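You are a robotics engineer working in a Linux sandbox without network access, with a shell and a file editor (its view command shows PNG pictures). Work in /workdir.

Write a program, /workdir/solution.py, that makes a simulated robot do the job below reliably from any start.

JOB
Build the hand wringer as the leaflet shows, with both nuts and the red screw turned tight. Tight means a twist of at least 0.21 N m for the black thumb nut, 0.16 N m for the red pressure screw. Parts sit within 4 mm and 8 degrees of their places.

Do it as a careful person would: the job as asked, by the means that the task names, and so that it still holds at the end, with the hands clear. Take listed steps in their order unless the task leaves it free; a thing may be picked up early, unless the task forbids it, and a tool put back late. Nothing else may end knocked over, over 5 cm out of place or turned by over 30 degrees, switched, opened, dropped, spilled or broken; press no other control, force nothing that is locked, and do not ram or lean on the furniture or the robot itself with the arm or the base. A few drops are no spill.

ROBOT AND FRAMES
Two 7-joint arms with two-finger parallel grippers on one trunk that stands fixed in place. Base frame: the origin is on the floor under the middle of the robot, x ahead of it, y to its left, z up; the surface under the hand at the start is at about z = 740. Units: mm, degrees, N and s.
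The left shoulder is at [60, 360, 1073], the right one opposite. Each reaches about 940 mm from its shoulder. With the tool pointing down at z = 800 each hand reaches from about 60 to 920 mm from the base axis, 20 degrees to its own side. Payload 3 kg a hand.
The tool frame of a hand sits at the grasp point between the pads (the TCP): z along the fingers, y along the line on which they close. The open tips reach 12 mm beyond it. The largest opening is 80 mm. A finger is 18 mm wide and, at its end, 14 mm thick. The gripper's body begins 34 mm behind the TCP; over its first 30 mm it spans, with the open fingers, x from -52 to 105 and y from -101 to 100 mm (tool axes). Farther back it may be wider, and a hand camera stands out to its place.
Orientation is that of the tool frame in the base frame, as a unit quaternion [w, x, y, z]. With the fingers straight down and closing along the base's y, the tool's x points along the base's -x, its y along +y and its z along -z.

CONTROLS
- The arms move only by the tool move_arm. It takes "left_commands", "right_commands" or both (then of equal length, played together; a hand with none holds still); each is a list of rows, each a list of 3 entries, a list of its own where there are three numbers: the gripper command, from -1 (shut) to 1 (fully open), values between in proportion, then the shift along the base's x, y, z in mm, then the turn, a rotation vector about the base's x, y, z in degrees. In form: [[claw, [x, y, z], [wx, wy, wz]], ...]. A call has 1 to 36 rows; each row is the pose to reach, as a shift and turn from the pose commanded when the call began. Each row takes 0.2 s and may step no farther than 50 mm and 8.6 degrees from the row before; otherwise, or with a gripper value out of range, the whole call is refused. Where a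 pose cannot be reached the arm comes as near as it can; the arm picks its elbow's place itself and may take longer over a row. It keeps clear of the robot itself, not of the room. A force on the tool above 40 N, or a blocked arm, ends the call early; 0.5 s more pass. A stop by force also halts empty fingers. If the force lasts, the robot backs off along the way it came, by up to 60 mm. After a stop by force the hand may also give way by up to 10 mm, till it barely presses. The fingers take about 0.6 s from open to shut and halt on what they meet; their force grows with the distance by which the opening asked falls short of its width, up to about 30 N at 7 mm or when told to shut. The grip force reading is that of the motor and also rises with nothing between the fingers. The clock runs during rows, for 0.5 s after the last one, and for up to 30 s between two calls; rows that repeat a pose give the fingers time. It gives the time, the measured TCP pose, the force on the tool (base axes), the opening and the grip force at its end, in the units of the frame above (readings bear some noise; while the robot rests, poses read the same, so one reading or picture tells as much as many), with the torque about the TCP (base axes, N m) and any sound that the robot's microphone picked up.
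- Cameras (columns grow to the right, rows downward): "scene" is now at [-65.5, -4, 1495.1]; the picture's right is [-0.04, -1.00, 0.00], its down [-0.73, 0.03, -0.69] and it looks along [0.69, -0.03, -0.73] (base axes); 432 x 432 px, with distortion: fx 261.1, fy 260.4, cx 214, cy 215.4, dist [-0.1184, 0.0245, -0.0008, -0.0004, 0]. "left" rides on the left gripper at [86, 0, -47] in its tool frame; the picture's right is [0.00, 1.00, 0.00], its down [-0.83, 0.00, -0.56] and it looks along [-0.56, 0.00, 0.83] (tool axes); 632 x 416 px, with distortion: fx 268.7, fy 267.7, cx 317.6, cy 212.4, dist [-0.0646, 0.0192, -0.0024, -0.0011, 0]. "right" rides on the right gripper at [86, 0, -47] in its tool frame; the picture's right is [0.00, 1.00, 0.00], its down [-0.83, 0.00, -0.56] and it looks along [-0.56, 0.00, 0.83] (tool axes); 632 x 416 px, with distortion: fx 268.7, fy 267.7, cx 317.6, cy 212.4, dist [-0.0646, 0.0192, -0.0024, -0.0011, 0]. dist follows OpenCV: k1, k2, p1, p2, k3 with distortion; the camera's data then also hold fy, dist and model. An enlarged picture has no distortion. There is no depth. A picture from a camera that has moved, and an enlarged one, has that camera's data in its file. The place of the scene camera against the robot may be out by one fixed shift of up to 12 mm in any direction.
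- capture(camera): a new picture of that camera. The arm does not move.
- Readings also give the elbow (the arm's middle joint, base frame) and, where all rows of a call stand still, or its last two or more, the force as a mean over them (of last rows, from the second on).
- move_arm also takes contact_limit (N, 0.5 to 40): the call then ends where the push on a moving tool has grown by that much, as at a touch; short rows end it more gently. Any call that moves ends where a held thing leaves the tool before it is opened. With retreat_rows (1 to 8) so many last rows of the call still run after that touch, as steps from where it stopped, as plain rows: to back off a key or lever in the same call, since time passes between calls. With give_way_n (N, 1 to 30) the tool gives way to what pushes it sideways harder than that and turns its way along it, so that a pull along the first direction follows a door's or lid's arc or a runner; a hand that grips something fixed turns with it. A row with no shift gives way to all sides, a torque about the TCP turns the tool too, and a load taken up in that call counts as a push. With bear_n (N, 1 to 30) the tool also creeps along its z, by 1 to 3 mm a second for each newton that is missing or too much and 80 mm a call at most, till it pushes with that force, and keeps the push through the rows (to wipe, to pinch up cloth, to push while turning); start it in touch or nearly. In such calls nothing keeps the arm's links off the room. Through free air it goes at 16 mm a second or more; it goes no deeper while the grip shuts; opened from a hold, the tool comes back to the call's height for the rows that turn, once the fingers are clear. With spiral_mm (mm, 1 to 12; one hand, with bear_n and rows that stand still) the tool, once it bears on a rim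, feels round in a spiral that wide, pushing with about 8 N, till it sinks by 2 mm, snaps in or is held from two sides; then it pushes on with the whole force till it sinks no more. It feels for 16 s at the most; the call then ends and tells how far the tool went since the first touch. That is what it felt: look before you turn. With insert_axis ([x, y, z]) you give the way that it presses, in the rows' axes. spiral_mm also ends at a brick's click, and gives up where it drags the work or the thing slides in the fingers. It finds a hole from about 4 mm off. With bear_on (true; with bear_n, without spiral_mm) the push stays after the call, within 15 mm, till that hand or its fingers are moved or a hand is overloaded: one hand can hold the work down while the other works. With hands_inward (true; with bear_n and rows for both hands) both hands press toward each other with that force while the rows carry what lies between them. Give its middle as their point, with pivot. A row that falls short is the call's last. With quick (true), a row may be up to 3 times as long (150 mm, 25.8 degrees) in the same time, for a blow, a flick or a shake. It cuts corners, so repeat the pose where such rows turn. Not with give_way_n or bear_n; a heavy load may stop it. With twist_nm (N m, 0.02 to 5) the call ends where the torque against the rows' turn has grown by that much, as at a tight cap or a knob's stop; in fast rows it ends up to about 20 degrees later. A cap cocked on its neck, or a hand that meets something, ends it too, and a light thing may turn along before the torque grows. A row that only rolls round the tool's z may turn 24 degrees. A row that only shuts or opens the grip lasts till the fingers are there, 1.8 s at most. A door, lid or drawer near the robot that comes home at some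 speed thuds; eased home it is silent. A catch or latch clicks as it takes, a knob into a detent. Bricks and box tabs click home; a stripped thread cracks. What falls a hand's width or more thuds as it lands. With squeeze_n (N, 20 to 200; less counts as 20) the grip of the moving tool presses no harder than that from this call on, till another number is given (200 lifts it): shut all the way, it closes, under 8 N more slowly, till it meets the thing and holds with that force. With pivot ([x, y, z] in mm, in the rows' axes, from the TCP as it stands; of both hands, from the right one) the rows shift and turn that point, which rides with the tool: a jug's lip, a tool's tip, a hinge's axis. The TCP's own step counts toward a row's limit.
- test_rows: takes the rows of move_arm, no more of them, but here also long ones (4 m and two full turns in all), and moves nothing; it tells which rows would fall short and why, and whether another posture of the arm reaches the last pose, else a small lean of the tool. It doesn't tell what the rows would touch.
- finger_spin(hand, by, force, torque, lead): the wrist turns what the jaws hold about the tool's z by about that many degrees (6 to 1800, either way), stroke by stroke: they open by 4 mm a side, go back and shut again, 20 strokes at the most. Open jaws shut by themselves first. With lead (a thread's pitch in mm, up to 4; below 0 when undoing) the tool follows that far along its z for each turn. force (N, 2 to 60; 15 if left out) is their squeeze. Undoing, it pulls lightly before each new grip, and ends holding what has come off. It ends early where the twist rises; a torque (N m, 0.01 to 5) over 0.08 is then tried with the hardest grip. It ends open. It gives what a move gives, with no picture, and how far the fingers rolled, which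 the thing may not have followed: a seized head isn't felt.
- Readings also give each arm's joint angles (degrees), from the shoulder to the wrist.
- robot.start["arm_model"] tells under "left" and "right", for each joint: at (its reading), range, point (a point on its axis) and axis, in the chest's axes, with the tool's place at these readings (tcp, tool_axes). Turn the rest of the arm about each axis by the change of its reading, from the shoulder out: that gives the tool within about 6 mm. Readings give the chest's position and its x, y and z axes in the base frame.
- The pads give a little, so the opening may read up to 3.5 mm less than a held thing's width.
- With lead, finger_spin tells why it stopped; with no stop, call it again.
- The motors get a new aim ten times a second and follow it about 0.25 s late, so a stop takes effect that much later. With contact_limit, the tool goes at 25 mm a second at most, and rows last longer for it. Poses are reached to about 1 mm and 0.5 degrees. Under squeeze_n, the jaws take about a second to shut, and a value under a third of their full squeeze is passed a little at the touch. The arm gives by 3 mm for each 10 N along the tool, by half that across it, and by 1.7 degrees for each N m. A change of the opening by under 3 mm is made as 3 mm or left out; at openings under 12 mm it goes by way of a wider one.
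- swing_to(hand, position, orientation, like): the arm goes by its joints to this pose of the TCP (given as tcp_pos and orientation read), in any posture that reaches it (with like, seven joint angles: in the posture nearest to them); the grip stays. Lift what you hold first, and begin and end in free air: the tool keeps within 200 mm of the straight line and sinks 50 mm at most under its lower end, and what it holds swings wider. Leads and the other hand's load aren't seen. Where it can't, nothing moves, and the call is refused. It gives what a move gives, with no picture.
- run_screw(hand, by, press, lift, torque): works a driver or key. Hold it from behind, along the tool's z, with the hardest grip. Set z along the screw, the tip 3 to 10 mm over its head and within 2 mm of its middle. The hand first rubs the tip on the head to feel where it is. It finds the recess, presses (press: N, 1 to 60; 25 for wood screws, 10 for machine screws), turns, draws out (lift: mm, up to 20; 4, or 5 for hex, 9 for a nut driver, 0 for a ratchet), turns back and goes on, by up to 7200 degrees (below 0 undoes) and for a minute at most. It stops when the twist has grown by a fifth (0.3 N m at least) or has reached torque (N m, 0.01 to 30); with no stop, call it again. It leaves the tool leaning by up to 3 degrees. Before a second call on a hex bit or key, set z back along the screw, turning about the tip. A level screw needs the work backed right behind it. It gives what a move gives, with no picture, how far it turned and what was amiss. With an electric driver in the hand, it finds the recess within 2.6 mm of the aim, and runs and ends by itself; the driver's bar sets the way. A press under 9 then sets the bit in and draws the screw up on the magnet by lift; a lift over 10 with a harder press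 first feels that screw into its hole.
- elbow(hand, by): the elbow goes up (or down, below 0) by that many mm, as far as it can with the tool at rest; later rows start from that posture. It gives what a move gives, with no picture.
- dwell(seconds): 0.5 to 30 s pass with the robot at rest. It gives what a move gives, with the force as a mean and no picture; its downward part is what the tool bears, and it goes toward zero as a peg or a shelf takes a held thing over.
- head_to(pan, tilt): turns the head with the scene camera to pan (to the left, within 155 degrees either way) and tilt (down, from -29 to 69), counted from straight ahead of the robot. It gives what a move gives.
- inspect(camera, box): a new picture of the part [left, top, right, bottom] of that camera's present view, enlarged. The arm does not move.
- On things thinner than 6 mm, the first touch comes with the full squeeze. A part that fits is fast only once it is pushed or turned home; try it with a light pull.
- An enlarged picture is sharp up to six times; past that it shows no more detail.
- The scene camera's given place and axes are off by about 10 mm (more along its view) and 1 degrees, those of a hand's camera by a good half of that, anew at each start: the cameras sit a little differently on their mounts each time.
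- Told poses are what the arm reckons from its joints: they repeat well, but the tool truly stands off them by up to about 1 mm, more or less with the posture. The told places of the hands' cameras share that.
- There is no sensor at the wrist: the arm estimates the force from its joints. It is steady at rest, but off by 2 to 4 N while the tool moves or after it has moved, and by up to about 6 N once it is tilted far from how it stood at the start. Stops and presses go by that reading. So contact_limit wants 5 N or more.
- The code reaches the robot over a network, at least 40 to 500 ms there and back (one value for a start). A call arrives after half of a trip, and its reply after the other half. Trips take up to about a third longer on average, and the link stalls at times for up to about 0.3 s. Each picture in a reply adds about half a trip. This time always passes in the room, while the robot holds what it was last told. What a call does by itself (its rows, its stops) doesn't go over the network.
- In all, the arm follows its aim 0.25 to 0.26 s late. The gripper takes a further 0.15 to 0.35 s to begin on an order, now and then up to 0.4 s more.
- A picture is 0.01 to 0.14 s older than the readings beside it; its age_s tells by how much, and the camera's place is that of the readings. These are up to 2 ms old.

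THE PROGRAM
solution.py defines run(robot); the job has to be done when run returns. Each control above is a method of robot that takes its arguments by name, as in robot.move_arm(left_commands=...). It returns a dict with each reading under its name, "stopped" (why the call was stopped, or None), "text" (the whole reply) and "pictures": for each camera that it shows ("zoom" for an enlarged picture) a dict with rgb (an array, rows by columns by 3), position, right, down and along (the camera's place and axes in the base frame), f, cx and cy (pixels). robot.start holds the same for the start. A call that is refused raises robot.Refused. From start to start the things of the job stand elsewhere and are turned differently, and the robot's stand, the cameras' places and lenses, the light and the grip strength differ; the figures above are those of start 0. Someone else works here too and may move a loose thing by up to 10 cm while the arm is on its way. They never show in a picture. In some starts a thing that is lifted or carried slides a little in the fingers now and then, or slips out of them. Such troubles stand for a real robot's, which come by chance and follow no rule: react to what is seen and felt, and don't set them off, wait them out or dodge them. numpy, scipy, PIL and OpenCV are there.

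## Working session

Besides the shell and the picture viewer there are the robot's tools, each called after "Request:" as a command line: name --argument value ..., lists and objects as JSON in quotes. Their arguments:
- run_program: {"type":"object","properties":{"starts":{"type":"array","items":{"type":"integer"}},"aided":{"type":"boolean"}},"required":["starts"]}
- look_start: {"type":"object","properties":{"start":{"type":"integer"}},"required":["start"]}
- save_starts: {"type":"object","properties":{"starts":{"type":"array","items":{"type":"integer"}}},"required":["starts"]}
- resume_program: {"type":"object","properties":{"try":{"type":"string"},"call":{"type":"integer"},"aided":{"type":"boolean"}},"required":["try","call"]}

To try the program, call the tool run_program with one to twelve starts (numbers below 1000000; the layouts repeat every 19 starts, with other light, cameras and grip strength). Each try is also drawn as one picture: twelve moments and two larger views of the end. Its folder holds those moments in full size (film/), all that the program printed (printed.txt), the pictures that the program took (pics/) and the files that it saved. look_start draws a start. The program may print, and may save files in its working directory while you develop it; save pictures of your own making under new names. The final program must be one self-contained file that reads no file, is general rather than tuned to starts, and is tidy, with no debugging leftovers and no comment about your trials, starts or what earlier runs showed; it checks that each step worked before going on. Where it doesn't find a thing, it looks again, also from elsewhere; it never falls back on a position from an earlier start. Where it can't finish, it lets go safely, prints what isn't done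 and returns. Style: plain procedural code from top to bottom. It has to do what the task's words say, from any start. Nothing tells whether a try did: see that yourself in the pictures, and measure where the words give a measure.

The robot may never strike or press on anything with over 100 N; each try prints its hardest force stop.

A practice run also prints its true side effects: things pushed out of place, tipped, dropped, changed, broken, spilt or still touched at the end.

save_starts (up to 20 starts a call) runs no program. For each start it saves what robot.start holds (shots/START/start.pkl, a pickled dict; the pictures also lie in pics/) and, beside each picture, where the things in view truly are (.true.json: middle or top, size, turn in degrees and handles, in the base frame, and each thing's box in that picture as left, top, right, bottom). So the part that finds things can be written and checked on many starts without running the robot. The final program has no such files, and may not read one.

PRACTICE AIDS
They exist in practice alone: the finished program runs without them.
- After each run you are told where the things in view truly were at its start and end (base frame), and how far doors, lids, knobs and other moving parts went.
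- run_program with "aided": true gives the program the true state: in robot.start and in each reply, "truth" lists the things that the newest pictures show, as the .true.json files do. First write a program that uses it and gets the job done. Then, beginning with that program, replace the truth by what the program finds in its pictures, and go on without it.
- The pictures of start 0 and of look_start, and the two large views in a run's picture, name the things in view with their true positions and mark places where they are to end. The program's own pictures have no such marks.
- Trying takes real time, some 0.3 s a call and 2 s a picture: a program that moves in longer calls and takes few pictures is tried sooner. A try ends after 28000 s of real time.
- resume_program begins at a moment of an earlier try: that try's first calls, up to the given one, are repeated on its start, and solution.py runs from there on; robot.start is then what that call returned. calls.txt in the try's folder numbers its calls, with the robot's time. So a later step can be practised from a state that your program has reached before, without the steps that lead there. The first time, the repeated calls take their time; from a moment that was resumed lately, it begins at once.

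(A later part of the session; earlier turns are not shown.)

Request:
run_program --starts '[400,401,402,403,404,405,406,407,408,409,410,411]'

```text
start 400: the program ran to its end; ended at 1944 s after 890 calls; force stops 0; side effects: none; picture: runs/034_start400/film.png
truly, at the start (base frame, mm): drip gutter middle [425.0, -435.0, 761.0], turned 0.0 degrees; crank roller middle [344.0, -22.0, 765.0], turned -90.0 degrees; plain roller middle [425.0, 226.0, 770.0], turned 0.0 degrees; bearing block middle [650.0, 445.0, 758.0], turned 3.0 degrees; red spring middle [600.0, 280.0, 761.0], turned -90.0 degrees; apron board middle [420.0, 315.0, 759.0], turned 0.0 degrees; bearing block middle [600.0, 340.0, 764.0], turned -90.0 degrees; red spring middle [600.0, 225.0, 761.0], turned -90.0 degrees; apron board middle [420.0, 397.0, 759.0], turned 0.0 degrees; black pressure beam middle [425.0, -260.0, 761.0], turned 0.0 degrees; green top bar middle [425.0, -342.0, 766.0], turned 0.0 degrees; black thumb nut middle [600.0, -280.0, 756.0], turned -90.0 degrees; black thumb nut middle [611.0, -211.0, 756.0], turned -98.0 degrees; red pressure screw middle [595.0, -430.0, 784.0], turned -90.0 degrees; wringer leaflet middle [781.0, -371.0, 873.0], turned -85.0 degrees; screw holder middle [595.0, -430.0, 769.0], turned -90.0 degrees
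truly, at the end (base frame, mm): drip gutter middle [513.0, 0.0, 772.0], turned 90.0 degrees; crank roller middle [515.0, -38.0, 805.0], turned -90.0 degrees; plain roller middle [516.0, 0.0, 869.0], turned 90.0 degrees; bearing block middle [514.0, 128.0, 889.0], turned -90.0 degrees; red spring middle [514.0, -128.0, 906.0], turned -90.0 degrees; apron board middle [576.0, 0.0, 838.0], turned -90.0 degrees; bearing block middle [514.0, -128.0, 889.0], turned 90.0 degrees; red spring middle [514.0, 128.0, 906.0], turned -141.0 degrees; apron board middle [453.0, 0.0, 838.0], turned -90.0 degrees; black pressure beam middle [514.0, 0.0, 925.0], turned 90.0 degrees; green top bar middle [515.0, -1.0, 956.0], turned 90.0 degrees; black thumb nut middle [537.0, 128.0, 968.0], turned 104.0 degrees; black thumb nut middle [492.0, -128.0, 968.0], turned 122.0 degrees; red pressure screw middle [515.0, -1.0, 964.0], turned 1.0 degrees; screw holder middle [595.0, -430.0, 769.0], turned -90.0 degrees
The wringer is built.

start 401: the program ran to its end; ended at 1880 s after 905 calls; force stops 0; side effects: none; picture: runs/034_start401/film.png
truly, at the start (base frame, mm): drip gutter middle [425.0, -485.0, 761.0], turned 0.0 degrees; crank roller middle [344.0, -72.0, 765.0], turned -90.0 degrees; plain roller middle [425.0, 176.0, 770.0], turned 0.0 degrees; bearing block middle [600.0, 350.0, 764.0], turned -90.0 degrees; red spring middle [600.0, 230.0, 761.0], turned -90.0 degrees; apron board middle [420.0, 265.0, 759.0], turned 0.0 degrees; bearing block middle [600.0, 290.0, 764.0], turned -90.0 degrees; red spring middle [600.0, 175.0, 761.0], turned -90.0 degrees; apron board middle [420.0, 347.0, 759.0], turned 0.0 degrees; black pressure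 beam middle [425.0, -310.0, 761.0], turned 0.0 degrees; green top bar middle [425.0, -392.0, 766.0], turned 0.0 degrees; black thumb nut middle [600.0, -330.0, 756.0], turned -90.0 degrees; black thumb nut middle [615.0, -423.0, 756.0], turned -128.0 degrees; red pressure screw middle [595.0, -480.0, 784.0], turned -90.0 degrees; screw holder middle [595.0, -480.0, 769.0], turned -90.0 degrees; wringer frame middle [515.0, -50.0, 860.0], turned -90.0 degrees
truly, at the end (base frame, mm): drip gutter middle [514.0, -49.0, 772.0], turned 90.0 degrees; crank roller middle [515.0, -88.0, 805.0], turned -90.0 degrees; plain roller middle [515.0, -50.0, 869.0], turned 90.0 degrees; bearing block middle [514.0, 78.0, 889.0], turned 90.0 degrees; red spring middle [513.0, -177.0, 906.0], turned -71.0 degrees; apron board middle [452.0, -50.0, 838.0], turned -90.0 degrees; bearing block middle [514.0, -178.0, 889.0], turned -90.0 degrees; red spring middle [513.0, 78.0, 906.0], turned -124.0 degrees; apron board middle [575.0, -50.0, 838.0], turned -90.0 degrees; black pressure beam middle [514.0, -49.0, 925.0], turned 90.0 degrees; green top bar middle [515.0, -51.0, 956.0], turned 90.0 degrees; black thumb nut middle [537.0, 78.0, 968.0], turned -17.0 degrees; black thumb nut middle [492.0, -178.0, 968.0], turned 18.0 degrees; red pressure screw middle [515.0, -51.0, 964.0], turned -1.0 degrees; screw holder middle [595.0, -480.0, 769.0], turned -90.0 degrees
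The wringer is built.

start 402: the program ran to its end; ended at 1778 s after 816 calls; force stops 0; side effects: none; picture: runs/034_start402/film.png
truly, at the start (base frame, mm): drip gutter middle [525.0, -435.0, 761.0], turned 0.0 degrees; crank roller middle [444.0, -22.0, 765.0], turned -90.0 degrees; plain roller middle [525.0, 226.0, 770.0], turned 0.0 degrees; bearing block middle [700.0, 400.0, 764.0], turned -90.0 degrees; red spring middle [700.0, 280.0, 761.0], turned -90.0 degrees; apron board middle [520.0, 315.0, 759.0], turned 0.0 degrees; bearing block middle [700.0, 340.0, 764.0], turned -90.0 degrees; red spring middle [700.0, 225.0, 761.0], turned -90.0 degrees; apron board middle [520.0, 397.0, 759.0], turned 0.0 degrees; black pressure beam middle [525.0, -260.0, 761.0], turned 0.0 degrees; green top bar middle [525.0, -342.0, 766.0], turned 0.0 degrees; black thumb nut middle [702.0, -206.0, 756.0], turned -15.0 degrees; black thumb nut middle [700.0, -340.0, 756.0], turned -90.0 degrees; red pressure screw middle [695.0, -430.0, 784.0], turned -90.0 degrees; wringer frame middle [615.0, 0.0, 860.0], turned -90.0 degrees; blue work board middle [550.0, -20.0, 747.0], turned -90.0 degrees
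truly, at the end (base frame, mm): drip gutter middle [615.0, 0.0, 772.0], turned 90.0 degrees; crank roller middle [615.0, -39.0, 805.0], turned -90.0 degrees; plain roller middle [616.0, 0.0, 869.0], turned 90.0 degrees; bearing block middle [615.0, 128.0, 890.0], turned 90.0 degrees; red spring middle [613.0, -129.0, 906.0], turned -83.0 degrees; apron board middle [552.0, 1.0, 838.0], turned -90.0 degrees; bearing block middle [614.0, -128.0, 889.0], turned -90.0 degrees; red spring middle [614.0, 129.0, 906.0], turned 61.0 degrees; apron board middle [677.0, -1.0, 838.0], turned -90.0 degrees; black pressure beam middle [615.0, 0.0, 925.0], turned 90.0 degrees; green top bar middle [615.0, 0.0, 956.0], turned 90.0 degrees; black thumb nut middle [637.0, 128.0, 968.0], turned -175.0 degrees; black thumb nut middle [592.0, -128.0, 968.0], turned -48.0 degrees; red pressure screw middle [615.0, 0.0, 964.0], turned -30.0 degrees; screw holder middle [695.0, -430.0, 769.0], turned -90.0 degrees
The wringer is built.

start 403: the program ran to its end; ended at 1770 s after 800 calls; force stops 0; side effects: none; picture: runs/034_start403/film.png
truly, at the start (base frame, mm): drip gutter middle [380.0, -481.0, 761.0], turned 177.0 degrees; crank roller middle [394.0, -72.0, 765.0], turned -90.0 degrees; plain roller middle [475.0, 176.0, 770.0], turned 0.0 degrees; bearing block middle [650.0, 350.0, 764.0], turned -90.0 degrees; red spring middle [650.0, 230.0, 761.0], turned -90.0 degrees; apron board middle [470.0, 265.0, 759.0], turned 0.0 degrees; bearing block middle [650.0, 290.0, 764.0], turned -90.0 degrees; red spring middle [650.0, 175.0, 761.0], turned -90.0 degrees; apron board middle [470.0, 347.0, 759.0], turned 0.0 degrees; black pressure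 beam middle [475.0, -310.0, 761.0], turned 0.0 degrees; green top bar middle [475.0, -392.0, 766.0], turned 0.0 degrees; black thumb nut middle [651.0, -285.0, 756.0], turned -55.0 degrees; black thumb nut middle [650.0, -390.0, 756.0], turned -90.0 degrees; red pressure screw middle [658.0, -512.0, 780.0], turned -146.0 degrees; wringer frame middle [565.0, -50.0, 860.0], turned -90.0 degrees; screw holder middle [645.0, -480.0, 769.0], turned -90.0 degrees
truly, at the end (base frame, mm): drip gutter middle [565.0, -50.0, 772.0], turned -90.0 degrees; crank roller middle [566.0, -87.0, 805.0], turned -90.0 degrees; plain roller middle [566.0, -50.0, 869.0], turned 90.0 degrees; bearing block middle [566.0, 78.0, 890.0], turned 90.0 degrees; red spring middle [565.0, -177.0, 907.0], turned -72.0 degrees; apron board middle [504.0, -49.0, 838.0], turned -90.0 degrees; bearing block middle [566.0, -177.0, 890.0], turned -90.0 degrees; red spring middle [566.0, 78.0, 907.0], turned -123.0 degrees; apron board middle [627.0, -49.0, 838.0], turned -90.0 degrees; black pressure beam middle [564.0, -50.0, 925.0], turned 90.0 degrees; green top bar middle [564.0, -49.0, 956.0], turned 90.0 degrees; black thumb nut middle [588.0, 78.0, 968.0], turned -27.0 degrees; black thumb nut middle [542.0, -178.0, 968.0], turned -41.0 degrees; red pressure screw middle [564.0, -49.0, 964.0], turned -75.0 degrees; screw holder middle [645.0, -480.0, 769.0], turned -90.0 degrees
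The wringer is built.

start 404: the program ran to its end; ended at 1743 s after 824 calls; force stops 0; side effects: none; picture: runs/034_start404/film.png
truly, at the start (base frame, mm): drip gutter middle [425.0, -435.0, 761.0], turned 0.0 degrees; crank roller middle [344.0, -22.0, 765.0], turned -90.0 degrees; plain roller middle [425.0, 226.0, 770.0], turned 0.0 degrees; bearing block middle [600.0, 400.0, 764.0], turned -90.0 degrees; red spring middle [600.0, 280.0, 761.0], turned -90.0 degrees; apron board middle [420.0, 315.0, 759.0], turned 0.0 degrees; bearing block middle [600.0, 340.0, 764.0], turned -90.0 degrees; red spring middle [600.0, 225.0, 761.0], turned -90.0 degrees; apron board middle [420.0, 397.0, 759.0], turned 0.0 degrees; black pressure beam middle [425.0, -260.0, 761.0], turned 0.0 degrees; green top bar middle [425.0, -342.0, 766.0], turned 0.0 degrees; black thumb nut middle [598.0, -246.0, 756.0], turned 92.0 degrees; black thumb nut middle [600.0, -340.0, 756.0], turned -90.0 degrees; red pressure screw middle [582.0, -486.0, 775.0], turned -175.0 degrees; screw holder middle [595.0, -430.0, 769.0], turned -90.0 degrees; wringer frame middle [515.0, 0.0, 860.0], turned -90.0 degrees
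truly, at the end (base frame, mm): drip gutter middle [516.0, 0.0, 772.0], turned 90.0 degrees; crank roller middle [518.0, -38.0, 806.0], turned -90.0 degrees; plain roller middle [514.0, 0.0, 869.0], turned 90.0 degrees; bearing block middle [515.0, 128.0, 889.0], turned 90.0 degrees; red spring middle [516.0, 128.0, 906.0], turned 109.0 degrees; apron board middle [453.0, 1.0, 838.0], turned -90.0 degrees; bearing block middle [515.0, -128.0, 889.0], turned -90.0 degrees; red spring middle [516.0, -127.0, 906.0], turned 36.0 degrees; apron board middle [576.0, 1.0, 838.0], turned -90.0 degrees; black pressure beam middle [515.0, 1.0, 925.0], turned 90.0 degrees; green top bar middle [514.0, -1.0, 956.0], turned 90.0 degrees; black thumb nut middle [537.0, 128.0, 968.0], turned -9.0 degrees; black thumb nut middle [492.0, -128.0, 968.0], turned -62.0 degrees; red pressure screw middle [514.0, -1.0, 964.0], turned -45.0 degrees; screw holder middle [595.0, -429.0, 769.0], turned -89.0 degrees
The wringer is built.

start 405: the program ran to its end; ended at 1793 s after 813 calls; force stops 0; side effects: none; picture: runs/034_start405/film.png
truly, at the start (base frame, mm): drip gutter middle [525.0, -435.0, 761.0], turned 0.0 degrees; crank roller middle [444.0, -22.0, 765.0], turned -90.0 degrees; plain roller middle [525.0, 226.0, 770.0], turned 0.0 degrees; bearing block middle [727.0, 428.0, 764.0], turned 92.0 degrees; red spring middle [700.0, 280.0, 761.0], turned -90.0 degrees; apron board middle [520.0, 315.0, 759.0], turned 0.0 degrees; bearing block middle [700.0, 340.0, 764.0], turned -90.0 degrees; red spring middle [700.0, 225.0, 761.0], turned -90.0 degrees; apron board middle [520.0, 397.0, 759.0], turned 0.0 degrees; black pressure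 beam middle [525.0, -260.0, 761.0], turned 0.0 degrees; green top bar middle [525.0, -342.0, 766.0], turned 0.0 degrees; black thumb nut middle [695.0, -259.0, 756.0], turned 88.0 degrees; black thumb nut middle [705.0, -370.0, 756.0], turned -14.0 degrees; red pressure screw middle [674.0, -492.0, 769.0], turned -106.0 degrees; wringer frame middle [615.0, 0.0, 860.0], turned -90.0 degrees; screw holder middle [695.0, -430.0, 769.0], turned -90.0 degrees
truly, at the end (base frame, mm): drip gutter middle [615.0, 0.0, 772.0], turned 90.0 degrees; crank roller middle [616.0, -38.0, 805.0], turned -90.0 degrees; plain roller middle [616.0, 1.0, 869.0], turned 90.0 degrees; bearing block middle [614.0, 128.0, 889.0], turned -90.0 degrees; red spring middle [613.0, -128.0, 906.0], turned -82.0 degrees; apron board middle [676.0, -1.0, 838.0], turned -90.0 degrees; bearing block middle [614.0, -128.0, 889.0], turned -90.0 degrees; red spring middle [614.0, 129.0, 906.0], turned 56.0 degrees; apron board middle [553.0, 0.0, 838.0], turned -90.0 degrees; black pressure beam middle [615.0, 0.0, 925.0], turned 90.0 degrees; green top bar middle [615.0, 0.0, 956.0], turned 90.0 degrees; black thumb nut middle [637.0, 128.0, 968.0], turned -41.0 degrees; black thumb nut middle [592.0, -128.0, 968.0], turned 29.0 degrees; red pressure screw middle [615.0, 0.0, 964.0], turned -19.0 degrees; screw holder middle [695.0, -430.0, 769.0], turned -90.0 degrees
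The wringer is built.

start 406: the program ran to its end; ended at 2256 s after 1057 calls; force stops 0; side effects: none; picture: runs/034_start406/film.png
truly, at the start (base frame, mm): drip gutter middle [475.0, -385.0, 761.0], turned 0.0 degrees; crank roller middle [394.0, 28.0, 765.0], turned -90.0 degrees; plain roller middle [475.0, 276.0, 770.0], turned 0.0 degrees; bearing block middle [650.0, 450.0, 764.0], turned -90.0 degrees; red spring middle [650.0, 330.0, 761.0], turned -90.0 degrees; apron board middle [470.0, 365.0, 759.0], turned 0.0 degrees; bearing block middle [650.0, 390.0, 764.0], turned -90.0 degrees; red spring middle [650.0, 275.0, 761.0], turned -90.0 degrees; apron board middle [470.0, 447.0, 759.0], turned 0.0 degrees; black pressure beam middle [475.0, -210.0, 761.0], turned 0.0 degrees; green top bar middle [475.0, -292.0, 766.0], turned 0.0 degrees; black thumb nut middle [667.0, -216.0, 756.0], turned 8.0 degrees; black thumb nut middle [660.0, -162.0, 756.0], turned 169.0 degrees; red pressure screw middle [628.0, -409.0, 769.0], turned 87.0 degrees; wringer frame middle [565.0, 50.0, 860.0], turned -90.0 degrees; blue work board middle [500.0, 30.0, 747.0], turned -90.0 degrees
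truly, at the end (base frame, mm): drip gutter middle [565.0, 50.0, 772.0], turned 90.0 degrees; crank roller middle [566.0, 12.0, 805.0], turned -90.0 degrees; plain roller middle [566.0, 51.0, 869.0], turned 90.0 degrees; bearing block middle [565.0, 178.0, 890.0], turned 90.0 degrees; red spring middle [564.0, 178.0, 907.0], turned 92.0 degrees; apron board middle [503.0, 50.0, 838.0], turned -90.0 degrees; bearing block middle [565.0, -77.0, 890.0], turned -90.0 degrees; red spring middle [563.0, -78.0, 907.0], turned -6.0 degrees; apron board middle [627.0, 51.0, 838.0], turned -91.0 degrees; black pressure beam middle [565.0, 51.0, 925.0], turned 90.0 degrees; green top bar middle [565.0, 50.0, 956.0], turned 90.0 degrees; black thumb nut middle [543.0, -78.0, 968.0], turned 1.0 degrees; black thumb nut middle [588.0, 178.0, 968.0], turned 76.0 degrees; red pressure screw middle [565.0, 50.0, 964.0], turned 20.0 degrees; screw holder middle [645.0, -380.0, 769.0], turned -90.0 degrees
The wringer is built.

start 407: the program ran to its end; ended at 990 s after 370 calls; force stops 0; side effects: none; picture: runs/034_start407/film.png
truly, at the start (base frame, mm): drip gutter middle [425.0, -335.0, 761.0], turned 0.0 degrees; crank roller middle [344.0, 78.0, 765.0], turned -90.0 degrees; plain roller middle [425.0, 326.0, 770.0], turned 0.0 degrees; bearing block middle [614.0, 530.0, 764.0], turned 88.0 degrees; red spring middle [600.0, 380.0, 761.0], turned -90.0 degrees; apron board middle [420.0, 415.0, 759.0], turned 0.0 degrees; bearing block middle [600.0, 440.0, 764.0], turned -90.0 degrees; red spring middle [600.0, 325.0, 761.0], turned -90.0 degrees; apron board middle [420.0, 497.0, 759.0], turned 0.0 degrees; black pressure beam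 middle [425.0, -160.0, 761.0], turned 0.0 degrees; green top bar middle [425.0, -242.0, 766.0], turned 0.0 degrees; black thumb nut middle [600.0, -180.0, 756.0], turned -90.0 degrees; black thumb nut middle [600.0, -240.0, 756.0], turned -90.0 degrees; red pressure screw middle [587.0, -388.0, 769.0], turned -65.0 degrees; wringer leaflet middle [783.0, -207.0, 873.0], turned -80.0 degrees; screw holder middle [595.0, -330.0, 769.0], turned -90.0 degrees
truly, at the end (base frame, mm): drip gutter middle [514.0, 100.0, 772.0], turned 90.0 degrees; crank roller middle [344.0, 78.0, 765.0], turned -90.0 degrees; plain roller middle [425.0, 326.0, 770.0], turned 0.0 degrees; bearing block middle [614.0, 530.0, 764.0], turned 88.0 degrees; red spring middle [600.0, 380.0, 761.0], turned -90.0 degrees; apron board middle [420.0, 415.0, 759.0], turned 0.0 degrees; bearing block middle [600.0, 440.0, 764.0], turned -90.0 degrees; red spring middle [600.0, 325.0, 761.0], turned -90.0 degrees; apron board middle [420.0, 497.0, 759.0], turned 0.0 degrees; black pressure beam middle [425.0, -160.0, 761.0], turned 0.0 degrees; green top bar middle [425.0, -242.0, 766.0], turned 0.0 degrees; black thumb nut middle [600.0, -180.0, 756.0], turned -90.0 degrees; black thumb nut middle [600.0, -240.0, 756.0], turned -90.0 degrees; red pressure screw middle [587.0, -388.0, 769.0], turned -65.0 degrees; screw holder middle [595.0, -330.0, 769.0], turned -90.0 degrees
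Stopped: the crank roller is nowhere to be seen
Not done: crank roller, apron board, apron board, plain roller, bearing block, bearing block, red spring, red spring, pressure beam, top bar, thumb nut, thumb nut, pressure screw

start 408: the program ran to its end; ended at 2139 s after 918 calls; force stops 1, the hardest at 40 N; side effects: none; picture: runs/034_start408/film.png
truly, at the start (base frame, mm): drip gutter middle [475.0, -385.0, 761.0], turned 0.0 degrees; crank roller middle [394.0, 28.0, 765.0], turned -90.0 degrees; plain roller middle [475.0, 276.0, 770.0], turned 0.0 degrees; bearing block middle [650.0, 450.0, 764.0], turned -90.0 degrees; red spring middle [623.0, 536.0, 750.0], turned -4.0 degrees; apron board middle [470.0, 365.0, 759.0], turned 0.0 degrees; bearing block middle [650.0, 390.0, 764.0], turned -90.0 degrees; red spring middle [650.0, 275.0, 761.0], turned -90.0 degrees; apron board middle [470.0, 447.0, 759.0], turned 0.0 degrees; black pressure beam middle [475.0, -210.0, 761.0], turned 0.0 degrees; green top bar middle [475.0, -292.0, 766.0], turned 0.0 degrees; black thumb nut middle [659.0, -156.0, 756.0], turned 89.0 degrees; black thumb nut middle [650.0, -290.0, 756.0], turned -90.0 degrees; red pressure screw middle [645.0, -380.0, 784.0], turned -90.0 degrees; screw holder middle [645.0, -380.0, 769.0], turned -90.0 degrees; wringer leaflet middle [855.0, -288.0, 873.0], turned -92.0 degrees
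truly, at the end (base frame, mm): drip gutter middle [564.0, 50.0, 772.0], turned 90.0 degrees; crank roller middle [566.0, 13.0, 805.0], turned -90.0 degrees; plain roller middle [564.0, 50.0, 869.0], turned -90.0 degrees; bearing block middle [565.0, 179.0, 890.0], turned 90.0 degrees; red spring middle [565.0, 178.0, 907.0], turned -90.0 degrees; apron board middle [503.0, 50.0, 838.0], turned -90.0 degrees; bearing block middle [565.0, -78.0, 890.0], turned -90.0 degrees; red spring middle [564.0, -78.0, 907.0], turned -114.0 degrees; apron board middle [626.0, 49.0, 838.0], turned -90.0 degrees; black pressure beam middle [565.0, 50.0, 925.0], turned -90.0 degrees; green top bar middle [565.0, 50.0, 956.0], turned 90.0 degrees; black thumb nut middle [587.0, 178.0, 968.0], turned 164.0 degrees; black thumb nut middle [542.0, -78.0, 968.0], turned 58.0 degrees; red pressure screw middle [565.0, 50.0, 964.0], turned -25.0 degrees; screw holder middle [645.0, -380.0, 769.0], turned -90.0 degrees
The wringer is built.

start 409: the program ran to its end; ended at 1244 s after 420 calls; force stops 1, the hardest at 40 N; side effects: wringer driver on the floor; picture: runs/034_start409/film.png
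truly, at the start (base frame, mm): drip gutter middle [475.0, -485.0, 761.0], turned 0.0 degrees; crank roller middle [394.0, -72.0, 765.0], turned -90.0 degrees; plain roller middle [475.0, 176.0, 770.0], turned 0.0 degrees; bearing block middle [653.0, 375.0, 764.0], turned -77.0 degrees; red spring middle [650.0, 230.0, 761.0], turned -90.0 degrees; apron board middle [470.0, 265.0, 759.0], turned 0.0 degrees; bearing block middle [650.0, 290.0, 764.0], turned -90.0 degrees; red spring middle [650.0, 175.0, 761.0], turned -90.0 degrees; apron board middle [470.0, 347.0, 759.0], turned 0.0 degrees; black pressure beam middle [422.0, -307.0, 761.0], turned 174.0 degrees; green top bar middle [475.0, -392.0, 766.0], turned 0.0 degrees; black thumb nut middle [657.0, -392.0, 756.0], turned -34.0 degrees; black thumb nut middle [655.0, -283.0, 756.0], turned 93.0 degrees; red pressure screw middle [645.0, -480.0, 784.0], turned -90.0 degrees; wringer frame middle [565.0, -50.0, 860.0], turned -90.0 degrees; blue work board middle [500.0, -70.0, 747.0], turned -90.0 degrees
truly, at the end (base frame, mm): drip gutter middle [565.0, -50.0, 772.0], turned 90.0 degrees; crank roller middle [222.0, 323.0, 17.0], turned -23.0 degrees; plain roller middle [475.0, 176.0, 770.0], turned 0.0 degrees; bearing block middle [653.0, 375.0, 764.0], turned -77.0 degrees; red spring middle [650.0, 230.0, 761.0], turned -90.0 degrees; apron board middle [470.0, 265.0, 759.0], turned 0.0 degrees; bearing block middle [650.0, 290.0, 764.0], turned -90.0 degrees; red spring middle [650.0, 175.0, 761.0], turned -90.0 degrees; apron board middle [470.0, 347.0, 759.0], turned 0.0 degrees; black pressure beam middle [422.0, -307.0, 761.0], turned 174.0 degrees; green top bar middle [475.0,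 -392.0, 766.0], turned 0.0 degrees; black thumb nut middle [657.0, -392.0, 756.0], turned -34.0 degrees; black thumb nut middle [655.0, -283.0, 756.0], turned 93.0 degrees; red pressure screw middle [645.0, -480.0, 784.0], turned -90.0 degrees; screw holder middle [645.0, -480.0, 769.0], turned -90.0 degrees
Stopped: the crank roller is nowhere to be seen
Not done: crank roller, apron board, apron board, plain roller, bearing block, bearing block, red spring, red spring, pressure beam, top bar, thumb nut, thumb nut, pressure screw

start 410: the program ran to its end; ended at 1774 s after 843 calls; force stops 0; side effects: none; picture: runs/034_start410/film.png
truly, at the start (base frame, mm): drip gutter middle [475.0, -385.0, 761.0], turned 0.0 degrees; crank roller middle [394.0, 28.0, 765.0], turned -90.0 degrees; plain roller middle [475.0, 276.0, 770.0], turned 0.0 degrees; bearing block middle [679.0, 467.0, 764.0], turned -113.0 degrees; red spring middle [650.0, 330.0, 761.0], turned -90.0 degrees; apron board middle [470.0, 365.0, 759.0], turned 0.0 degrees; bearing block middle [650.0, 390.0, 764.0], turned -90.0 degrees; red spring middle [650.0, 275.0, 761.0], turned -90.0 degrees; apron board middle [470.0, 447.0, 759.0], turned 0.0 degrees; black pressure beam middle [475.0, -210.0, 761.0], turned 0.0 degrees; green top bar middle [475.0, -292.0, 766.0], turned 0.0 degrees; black thumb nut middle [653.0, -269.0, 756.0], turned -91.0 degrees; black thumb nut middle [649.0, -315.0, 756.0], turned 174.0 degrees; red pressure screw middle [621.0, -351.0, 769.0], turned 22.0 degrees; wringer leaflet middle [824.0, -251.0, 873.0], turned -91.0 degrees; screw holder middle [645.0, -380.0, 769.0], turned -90.0 degrees
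truly, at the end (base frame, mm): drip gutter middle [565.0, 50.0, 772.0], turned 90.0 degrees; crank roller middle [566.0, 13.0, 805.0], turned -90.0 degrees; plain roller middle [566.0, 50.0, 869.0], turned 90.0 degrees; bearing block middle [565.0, 178.0, 889.0], turned 90.0 degrees; red spring middle [564.0, 178.0, 906.0], turned 89.0 degrees; apron board middle [503.0, 51.0, 838.0], turned -90.0 degrees; bearing block middle [564.0, -77.0, 889.0], turned -90.0 degrees; red spring middle [563.0, -78.0, 906.0], turned -143.0 degrees; apron board middle [628.0, 50.0, 838.0], turned -90.0 degrees; black pressure beam middle [565.0, 50.0, 925.0], turned 90.0 degrees; green top bar middle [565.0, 49.0, 956.0], turned 90.0 degrees; black thumb nut middle [542.0, -78.0, 968.0], turned -54.0 degrees; black thumb nut middle [588.0, 178.0, 968.0], turned -138.0 degrees; red pressure screw middle [565.0, 49.0, 964.0], turned -7.0 degrees; screw holder middle [645.0, -380.0, 769.0], turned -90.0 degrees
The wringer is built.

start 411: the program ran to its end; ended at 2169 s after 925 calls; force stops 0; side effects: none; picture: runs/034_start411/film.png
truly, at the start (base frame, mm): drip gutter middle [425.0, -485.0, 761.0], turned 0.0 degrees; crank roller middle [344.0, -72.0, 765.0], turned -90.0 degrees; plain roller middle [425.0, 176.0, 770.0], turned 0.0 degrees; bearing block middle [600.0, 350.0, 764.0], turned -90.0 degrees; red spring middle [600.0, 230.0, 761.0], turned -90.0 degrees; apron board middle [420.0, 265.0, 759.0], turned 0.0 degrees; bearing block middle [600.0, 290.0, 764.0], turned -90.0 degrees; red spring middle [600.0, 175.0, 761.0], turned -90.0 degrees; apron board middle [420.0, 347.0, 759.0], turned 0.0 degrees; black pressure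 beam middle [425.0, -310.0, 761.0], turned 0.0 degrees; green top bar middle [425.0, -392.0, 766.0], turned 0.0 degrees; black thumb nut middle [603.0, -275.0, 756.0], turned -9.0 degrees; black thumb nut middle [607.0, -418.0, 756.0], turned 175.0 degrees; red pressure screw middle [595.0, -480.0, 784.0], turned -90.0 degrees; wringer leaflet middle [768.0, -352.0, 873.0], turned -94.0 degrees; screw holder middle [595.0, -480.0, 769.0], turned -90.0 degrees
truly, at the end (base frame, mm): drip gutter middle [515.0, -49.0, 772.0], turned 90.0 degrees; crank roller middle [515.0, -88.0, 805.0], turned -90.0 degrees; plain roller middle [516.0, -50.0, 869.0], turned -90.0 degrees; bearing block middle [515.0, 78.0, 890.0], turned 90.0 degrees; red spring middle [513.0, -178.0, 906.0], turned -72.0 degrees; apron board middle [577.0, -49.0, 838.0], turned -90.0 degrees; bearing block middle [515.0, -178.0, 890.0], turned -90.0 degrees; red spring middle [513.0, 78.0, 906.0], turned 133.0 degrees; apron board middle [452.0, -49.0, 838.0], turned -90.0 degrees; black pressure beam middle [515.0, -49.0, 925.0], turned 90.0 degrees; green top bar middle [516.0, -50.0, 956.0], turned 90.0 degrees; black thumb nut middle [537.0, 78.0, 968.0], turned 137.0 degrees; black thumb nut middle [493.0, -178.0, 968.0], turned 34.0 degrees; red pressure screw middle [516.0, -50.0, 964.0], turned 3.0 degrees; screw holder middle [595.0, -480.0, 769.0], turned -90.0 degrees
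The wringer is built.
```

View /workdir/runs/034_start407/film.png

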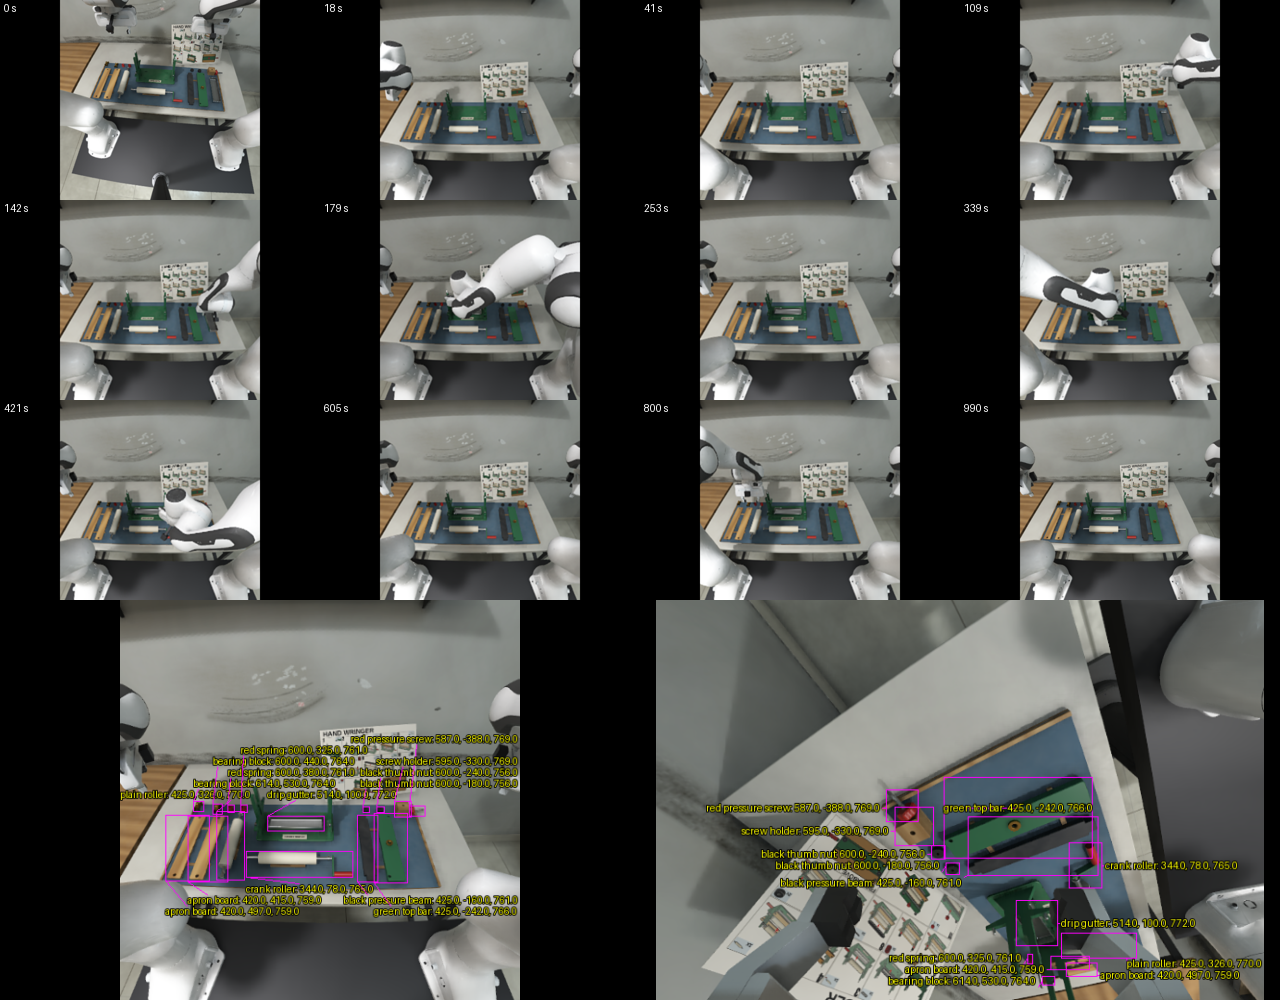

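```bash
cd /workdir; ls runs/034_start407; cut -c1-200 runs/034_start407/calls.txt | sed -n 1,150p
```

```text
calls.txt
film
film.png
pics
printed.txt
solution.py
1 2.6 s move_arm
2 5.0 s move_arm
3 6.3 s head_to
4 6.5 s capture
5 6.7 s inspect
6 13.1 s move_arm
7 13.3 s inspect
8 17.5 s move_arm
9 18.4 s elbow
10 18.6 s inspect
11 22.6 s move_arm
12 24.0 s elbow
13 24.1 s inspect
14 26.9 s move_arm
15 27.1 s inspect
16 30.9 s move_arm
17 31.8 s elbow
18 32.0 s inspect
19 36.0 s move_arm
20 37.8 s elbow
21 37.9 s inspect
22 41.3 s move_arm
23 42.9 s elbow
24 46.0 s move_arm
25 47.1 s elbow
26 47.3 s inspect
27 51.5 s move_arm
28 52.6 s elbow
29 52.7 s inspect
30 56.8 s move_arm
31 57.9 s elbow
32 58.1 s inspect
33 61.1 s move_arm
34 61.2 s inspect
35 65.1 s move_arm
36 65.3 s inspect
37 69.3 s move_arm
38 69.5 s inspect
39 74.0 s move_arm
40 74.1 s inspect
41 76.7 s move_arm
42 77.6 s elbow
43 77.8 s inspect
44 109.1 s move_arm
45 110.0 s elbow
46 113.5 s move_arm
47 114.8 s elbow
48 115.0 s inspect
49 115.2 s inspect
50 115.7 s inspect
51 118.4 s move_arm
52 118.5 s inspect
53 123.5 s move_arm
54 123.7 s inspect
55 129.8 s move_arm
56 132.2 s move_arm
57 132.3 s inspect
58 137.1 s move_arm
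59 138.9 s move_arm
60 141.7 s move_arm
61 146.7 s move_arm
62 149.2 s move_arm
63 155.9 s move_arm
64 156.1 s inspect
65 156.3 s inspect
66 158.8 s move_arm
67 158.9 s inspect
68 159.1 s inspect
69 160.4 s move_arm
70 160.5 s inspect
71 160.7 s inspect
72 162.1 s move_arm
73 162.3 s inspect
74 162.5 s inspect
75 163.8 s move_arm
76 165.8 s move_arm
77 165.9 s inspect
78 166.2 s inspect
79 167.9 s move_arm
80 170.0 s move_arm
81 170.1 s inspect
82 173.1 s move_arm
83 173.2 s inspect
84 178.5 s move_arm
85 179.5 s elbow
86 179.6 s inspect
87 180.1 s inspect
88 184.4 s move_arm
89 186.2 s elbow
90 189.2 s move_arm
91 189.4 s inspect
92 193.5 s move_arm
93 194.5 s elbow
94 194.7 s inspect
95 198.6 s move_arm
96 199.9 s elbow
97 200.1 s inspect
98 204.6 s move_arm
99 207.7 s move_arm
100 208.9 s elbow
101 209.0 s inspect
102 213.2 s move_arm
103 213.3 s inspect
104 217.2 s move_arm
105 218.2 s elbow
106 218.4 s inspect
107 252.7 s move_arm
108 253.9 s elbow
109 257.6 s move_arm
110 257.7 s inspect
111 261.5 s move_arm
112 262.4 s elbow
113 262.6 s inspect
114 266.5 s move_arm
115 268.2 s elbow
116 268.4 s inspect
117 271.7 s move_arm
118 273.1 s elbow
119 277.0 s move_arm
120 277.9 s elbow
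121 278.0 s inspect
122 281.8 s move_arm
123 282.7 s elbow
124 282.9 s inspect
125 286.8 s move_arm
126 287.0 s inspect
127 319.4 s move_arm
128 320.5 s elbow
129 324.0 s move_arm
130 324.2 s inspect
131 329.6 s move_arm
132 331.0 s move_arm
133 331.2 s inspect
134 338.5 s move_arm
135 338.7 s inspect
136 344.0 s move_arm
137 347.9 s move_arm
138 348.0 s inspect
139 356.4 s move_arm
140 357.3 s elbow
141 357.5 s inspect
142 362.5 s move_arm
143 362.6 s inspect
144 369.7 s move_arm
145 371.0 s elbow
146 374.1 s move_arm
147 374.3 s inspect
148 378.4 s move_arm
149 379.3 s elbow
150 379.5 s inspect
```

```bash
cd /workdir; cat dev/lib.py; cat dev/k1.py | head -40; ls runs/034_start407/pics | head -30; cat runs/034_start407/pics/000_left.json; echo; cat $(ls runs/034_start407/pics/*zoom.json | head -2 | tail -1)
```

```text
import sys,glob,json,pickle,time
for f in sorted(glob.glob('/workdir/src/*.py')): exec(compile(open(f).read(),f,'exec'))
np.set_printoptions(precision=2,suppress=True,linewidth=160)
def pinhole(d):
    d=dict(d)
    if 'dist' in d:
        K=np.array([[d['f'],0,d['cx']],[0,d['fy'],d['cy']],[0,0,1]]); K2=K.copy(); K2[1,1]=d['f']
        d['rgb']=cv2.undistort(d['rgb'],K,np.array(d['dist']),None,K2)
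    return d
def loadpic(f):
    c=json.load(open(f[:-4]+'.json')); c['rgb']=cv2.imread(f)[:,:,::-1].copy(); return pinhole(c)
CAMT=np.eye(4); CAMT[:3,:3]=np.array([[0,1,0],[-0.8271,0,-0.562],[-0.562,0,0.8271]]).T; CAMT[:3,3]=86,0,-47
def handb(T,w): return [Record(shape=FINGER,pose=T@turn(a*Z)@shift(y=w/2)) for a in (0,180)]+[Record(shape=PALM,pose=T)]
def mk(d,hand=True,mount=np.eye(4),gain=(1,1,1)):
    p=make_picture(pinhole(d),mount,gain,[])
    if hand: p.robot=handb(p.told@inverse(CAMT),80)
    return p
def draw(p,targets,bodies,sc=1.0):
    im=cv2.resize((255*(p.rgb.clip(0,255)/255)**0.7).astype(np.uint8),None,fx=sc,fy=sc,interpolation=cv2.INTER_CUBIC)
    for b in targets:
        l=outline(p,b,bodies,900)
        if len(l.points)<5: continue
        find_edges(p,l,2); ok=(l.merits*(abs(l.offsets)<2.5*l.noise[:,None])).max(1)>0.3
        for u,o in zip((project(p,l.points)+.5)*sc-.5,ok):
            x,y=int(round(u[0])),int(round(u[1]))
            if 0<=y<im.shape[0] and 0<=x<im.shape[1]: im[y,x]=(255,255,0) if o else (255,0,255)
    return im
def mont(ims,cols,out='/tmp/a.png'):
    h=max(i.shape[0] for i in ims); w=max(i.shape[1] for i in ims); M=np.zeros((h*((len(ims)+cols-1)//cols),w*cols,3),np.uint8)
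    for k,i in enumerate(ims): M[k//cols*h:k//cols*h+i.shape[0],k%cols*w:k%cols*w+i.shape[1]]=i
    cv2.imwrite(out,M[:,:,::-1])
def vec(T): return np.r_[T[:3,3],turn_vector(T)]
exec(open('/workdir/dev/lib.py').read())
def records(d):
    out=[]; f=open(d+'/rec.pkl','rb')
    try:
        while True: out.append(pickle.load(f))
    except EOFError: return out
def fk(model,q,chest):
    T=shift(*chest); pts=[]; axs=[]
    J=[dict(point=p,axis=a,at=t) for p,a,t in zip(model['point'],model['axis'],model['at'])]
    for j,a in zip(J,q):
        pts.append(apply(T,j['point'])); axs.append(T[:3,:3]@j['axis']); T=T@turn_about(np.array(j['point'],float),np.array(j['axis'])*(a-j['at']))
    return np.array(pts),np.array(axs)
def samples(pat):
  D=[]
  for d in sorted(glob.glob(pat)):
    R=records(d); job=Record(arms=[Record(name=n,side=s,shoulder=np.array([60,360*s,1073]),held=None) for n,s in (('left',1),('right',-1))])
    for l in open(d+'/log.txt'):
        if 'POSE' in l and 'True' in l:
            n,k,r=R[int(l.split('#')[1].split()[0])]; read(job,r); arm=job.arms['right' in l]
            D.append((d[-2:],Record(**vars(arm)),*fk(R[0][2]['arm_model'][arm.name],arm.joints,(0,0,1073))))
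  return D
if sys.argv[0].endswith('k1.py'):
  D=samples(sys.argv[1])
  print('now vs fk',max(norm(forearm_now(a)[:3,3]-P[5]) for d,a,P,A in D),max(angle(forearm_now(a)[:3,0],a.side*A[4]) for d,a,P,A in D),max(angle(forearm_now(a)[:3,1],-a.side*A[5]) for d,a,P,A in D))
  for BLEND in (0,.1,.2,.6,.4):
    E=[norm(posture(a,a.tool[None])[0][0][:3,3]-P[5]) for d,a,P,A in D]; print(BLEND,np.percentile(E,[50,80,90,95,100]))
  for (d,a,P,A),e in zip(D,E):
    if e>15 or abs(a.joints[2])>60: print(d,a.name[0],a.tool[:3,3].round(),a.tool[:3,2].round(2),a.joints.round(),round(e),posture(a,a.tool[None])[1].round(1))
000_left.json
000_left.png
000_right.json
000_right.png
000_scene.json
000_scene.png
005_scene.json
005_scene.png
006_zoom.json
006_zoom.png
009_zoom.json
009_zoom.png
013_zoom.json
013_zoom.png
017_zoom.json
017_zoom.png
019_zoom.json
019_zoom.png
023_zoom.json
023_zoom.png
027_zoom.json
027_zoom.png
034_zoom.json
034_zoom.png
038_zoom.json
038_zoom.png
042_zoom.json
042_zoom.png
044_zoom.json
044_zoom.png
{"position": [419.3, 279.1, 1159.1], "right": [-0.0041, 1.0, -0.0006], "down": [0.8272, 0.0038, 0.5619], "along": [0.5619, 0.0017, -0.8272], "f": 268.7, "cx": 317.6, "cy": 212.4, "fy": 267.7, "dist": [-0.0646, 0.0192, -0.0024, -0.0011, 0], "model": "radial", "age_s": 0.049}
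{"position": [224.3, 408.4, 1101.3], "right": [-0.0007, 1.0, -0.0041], "down": [0.8846, 0.0026, 0.4664], "along": [0.4664, -0.0033, -0.8846], "f": 300.2, "cx": 312.9, "cy": 204.1, "age_s": 0.024}
```

View /workdir/runs/034_start409/film.png

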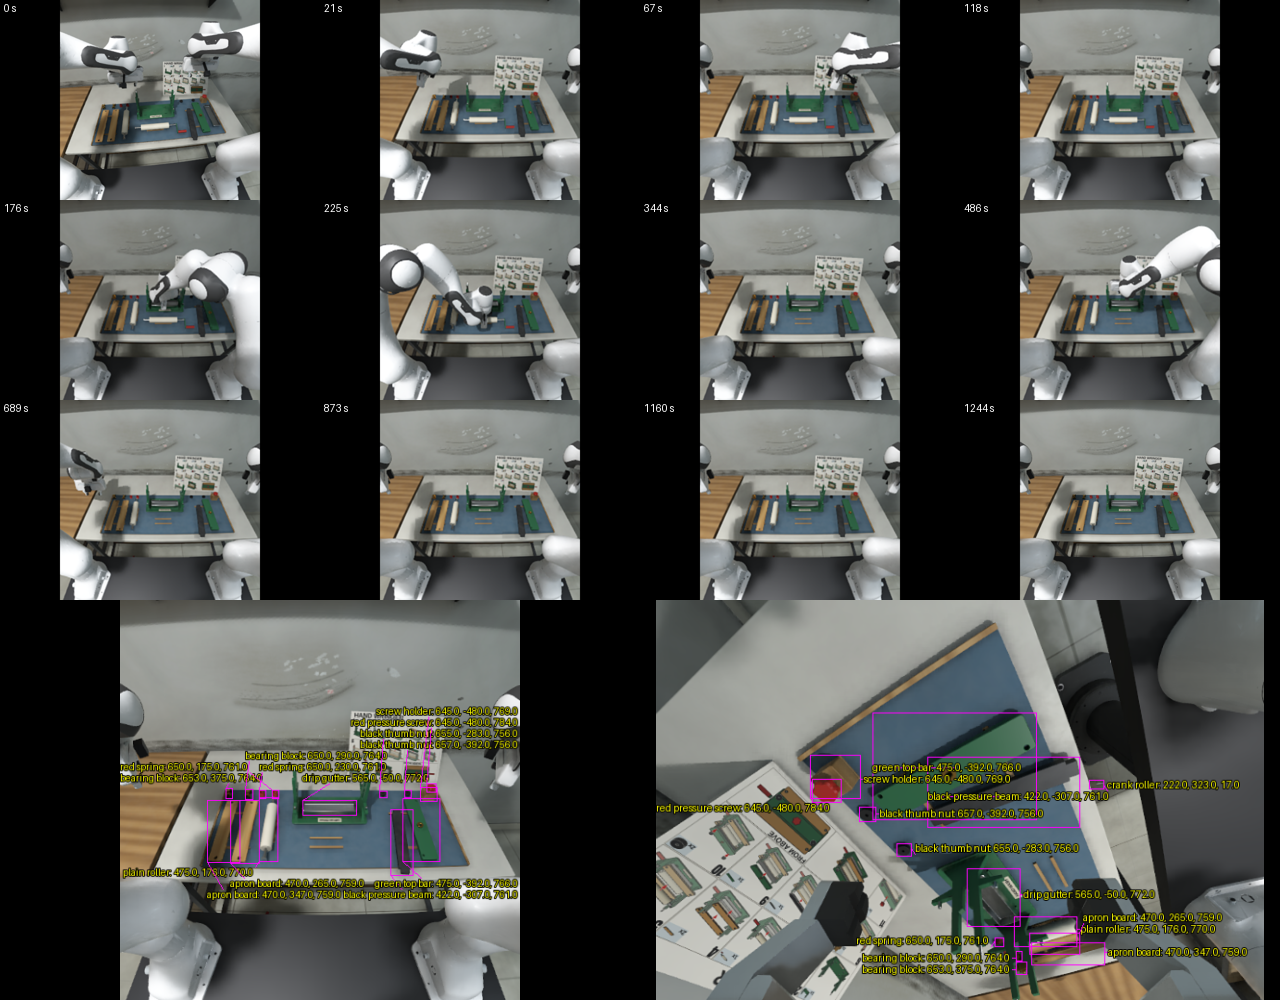

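```bash
cd /workdir; sed -n 84,200p runs/034_start409/calls.txt | awk '{printf "%s:%s:%s ", $1,$2,substr($4,1,4)}'; echo; ls runs/034_start409/pics | grep png | sed -n 25,90p | tr '\n' ' '
```

```text
84:207.1:move 85:208.8:elbo 86:213.2:move 87:214.3:elbo 88:214.7:insp 89:219.8:move 90:221.7:move 91:223.7:move 92:225.0:move 93:226.7:move 94:229.0:move 95:229.3:insp 96:233.5:move 97:234.7:elbo 98:235.2:insp 99:239.6:move 100:239.9:insp 101:244.3:move 102:244.6:insp 103:249.4:move 104:250.6:elbo 105:253.9:move 106:254.2:insp 107:258.6:move 108:259.0:insp 109:263.3:move 110:264.5:elbo 111:264.9:insp 112:288.5:move 113:288.8:insp 114:294.4:move 115:295.8:move 116:297.2:elbo 117:297.6:insp 118:302.5:move 119:302.9:insp 120:307.9:move 121:309.8:move 122:312.9:move 123:315.2:move 124:316.7:move 125:319.0:move 126:319.4:insp 127:323.0:move 128:324.4:elbo 129:327.7:move 130:329.0:elbo 131:329.4:insp 132:333.8:move 133:334.1:insp 134:338.4:move 135:338.8:insp 136:343.6:move 137:346.9:move 138:348.1:elbo 139:348.4:insp 140:352.8:move 141:353.1:insp 142:357.3:move 143:357.6:insp 144:392.2:move 145:396.1:move 146:397.3:elbo 147:397.6:insp 148:401.7:move 149:402.9:elbo 150:403.2:insp 151:407.4:move 152:407.8:insp 153:412.0:move 154:413.4:elbo 155:417.3:move 156:417.7:insp 157:421.7:move 158:422.8:elbo 159:423.1:insp 160:427.4:move 161:429.1:elbo 162:429.5:insp 163:461.6:move 164:462.0:insp 165:467.4:move 166:470.0:move 167:471.1:elbo 168:471.5:insp 169:480.8:move 170:481.1:insp 171:486.4:move 172:486.8:insp 173:495.4:move 174:496.5:elbo 175:496.9:insp 176:502.0:move 177:503.4:elbo 178:503.7:insp 179:511.2:move 180:511.6:insp 181:517.0:move 182:518.1:elbo 183:518.5:insp 184:525.7:move 185:526.1:insp 186:533.8:move 187:534.2:insp 188:539.8:move 189:540.9:move 190:541.2:insp 191:548.3:move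 192:549.9:elbo 193:550.2:insp 194:554.9:move 195:556.0:elbo 196:556.4:insp 197:564.4:move 198:565.7:elbo 199:566.1:insp 200:574.1:move 
067_zoom.png 078_zoom.png 079_zoom.png 081_zoom.png 082_zoom.png 084_zoom.png 085_zoom.png 089_zoom.png 092_zoom.png 096_zoom.png 097_zoom.png 100_zoom.png 104_zoom.png 110_zoom.png 118_zoom.png 121_zoom.png 124_zoom.png 126_zoom.png 131_zoom.png 133_zoom.png 136_zoom.png 139_zoom.png 143_zoom.png 145_zoom.png 153_zoom.png 159_zoom.png 161_zoom.png 163_zoom.png 168_zoom.png 170_zoom.png 172_zoom.png 177_zoom.png 180_zoom.png 182_zoom.png 187_zoom.png 190_zoom.png 193_zoom.png 196_zoom.png 200_zoom.png 202_zoom.png 205_zoom.png 208_zoom.png 211_zoom.png 213_zoom.png 217_zoom.png 219_zoom.png 221_zoom.png 224_zoom.png 228_zoom.png 231_zoom.png 234_zoom.png 238_zoom.png 241_zoom.png 245_zoom.png 248_zoom.png 254_zoom.png 256_zoom.png 260_zoom.png 263_zoom.png 268_zoom.png 272_zoom.png 278_zoom.png 281_zoom.png 286_zoom.png 289_zoom.png 293_zoom.png 
```

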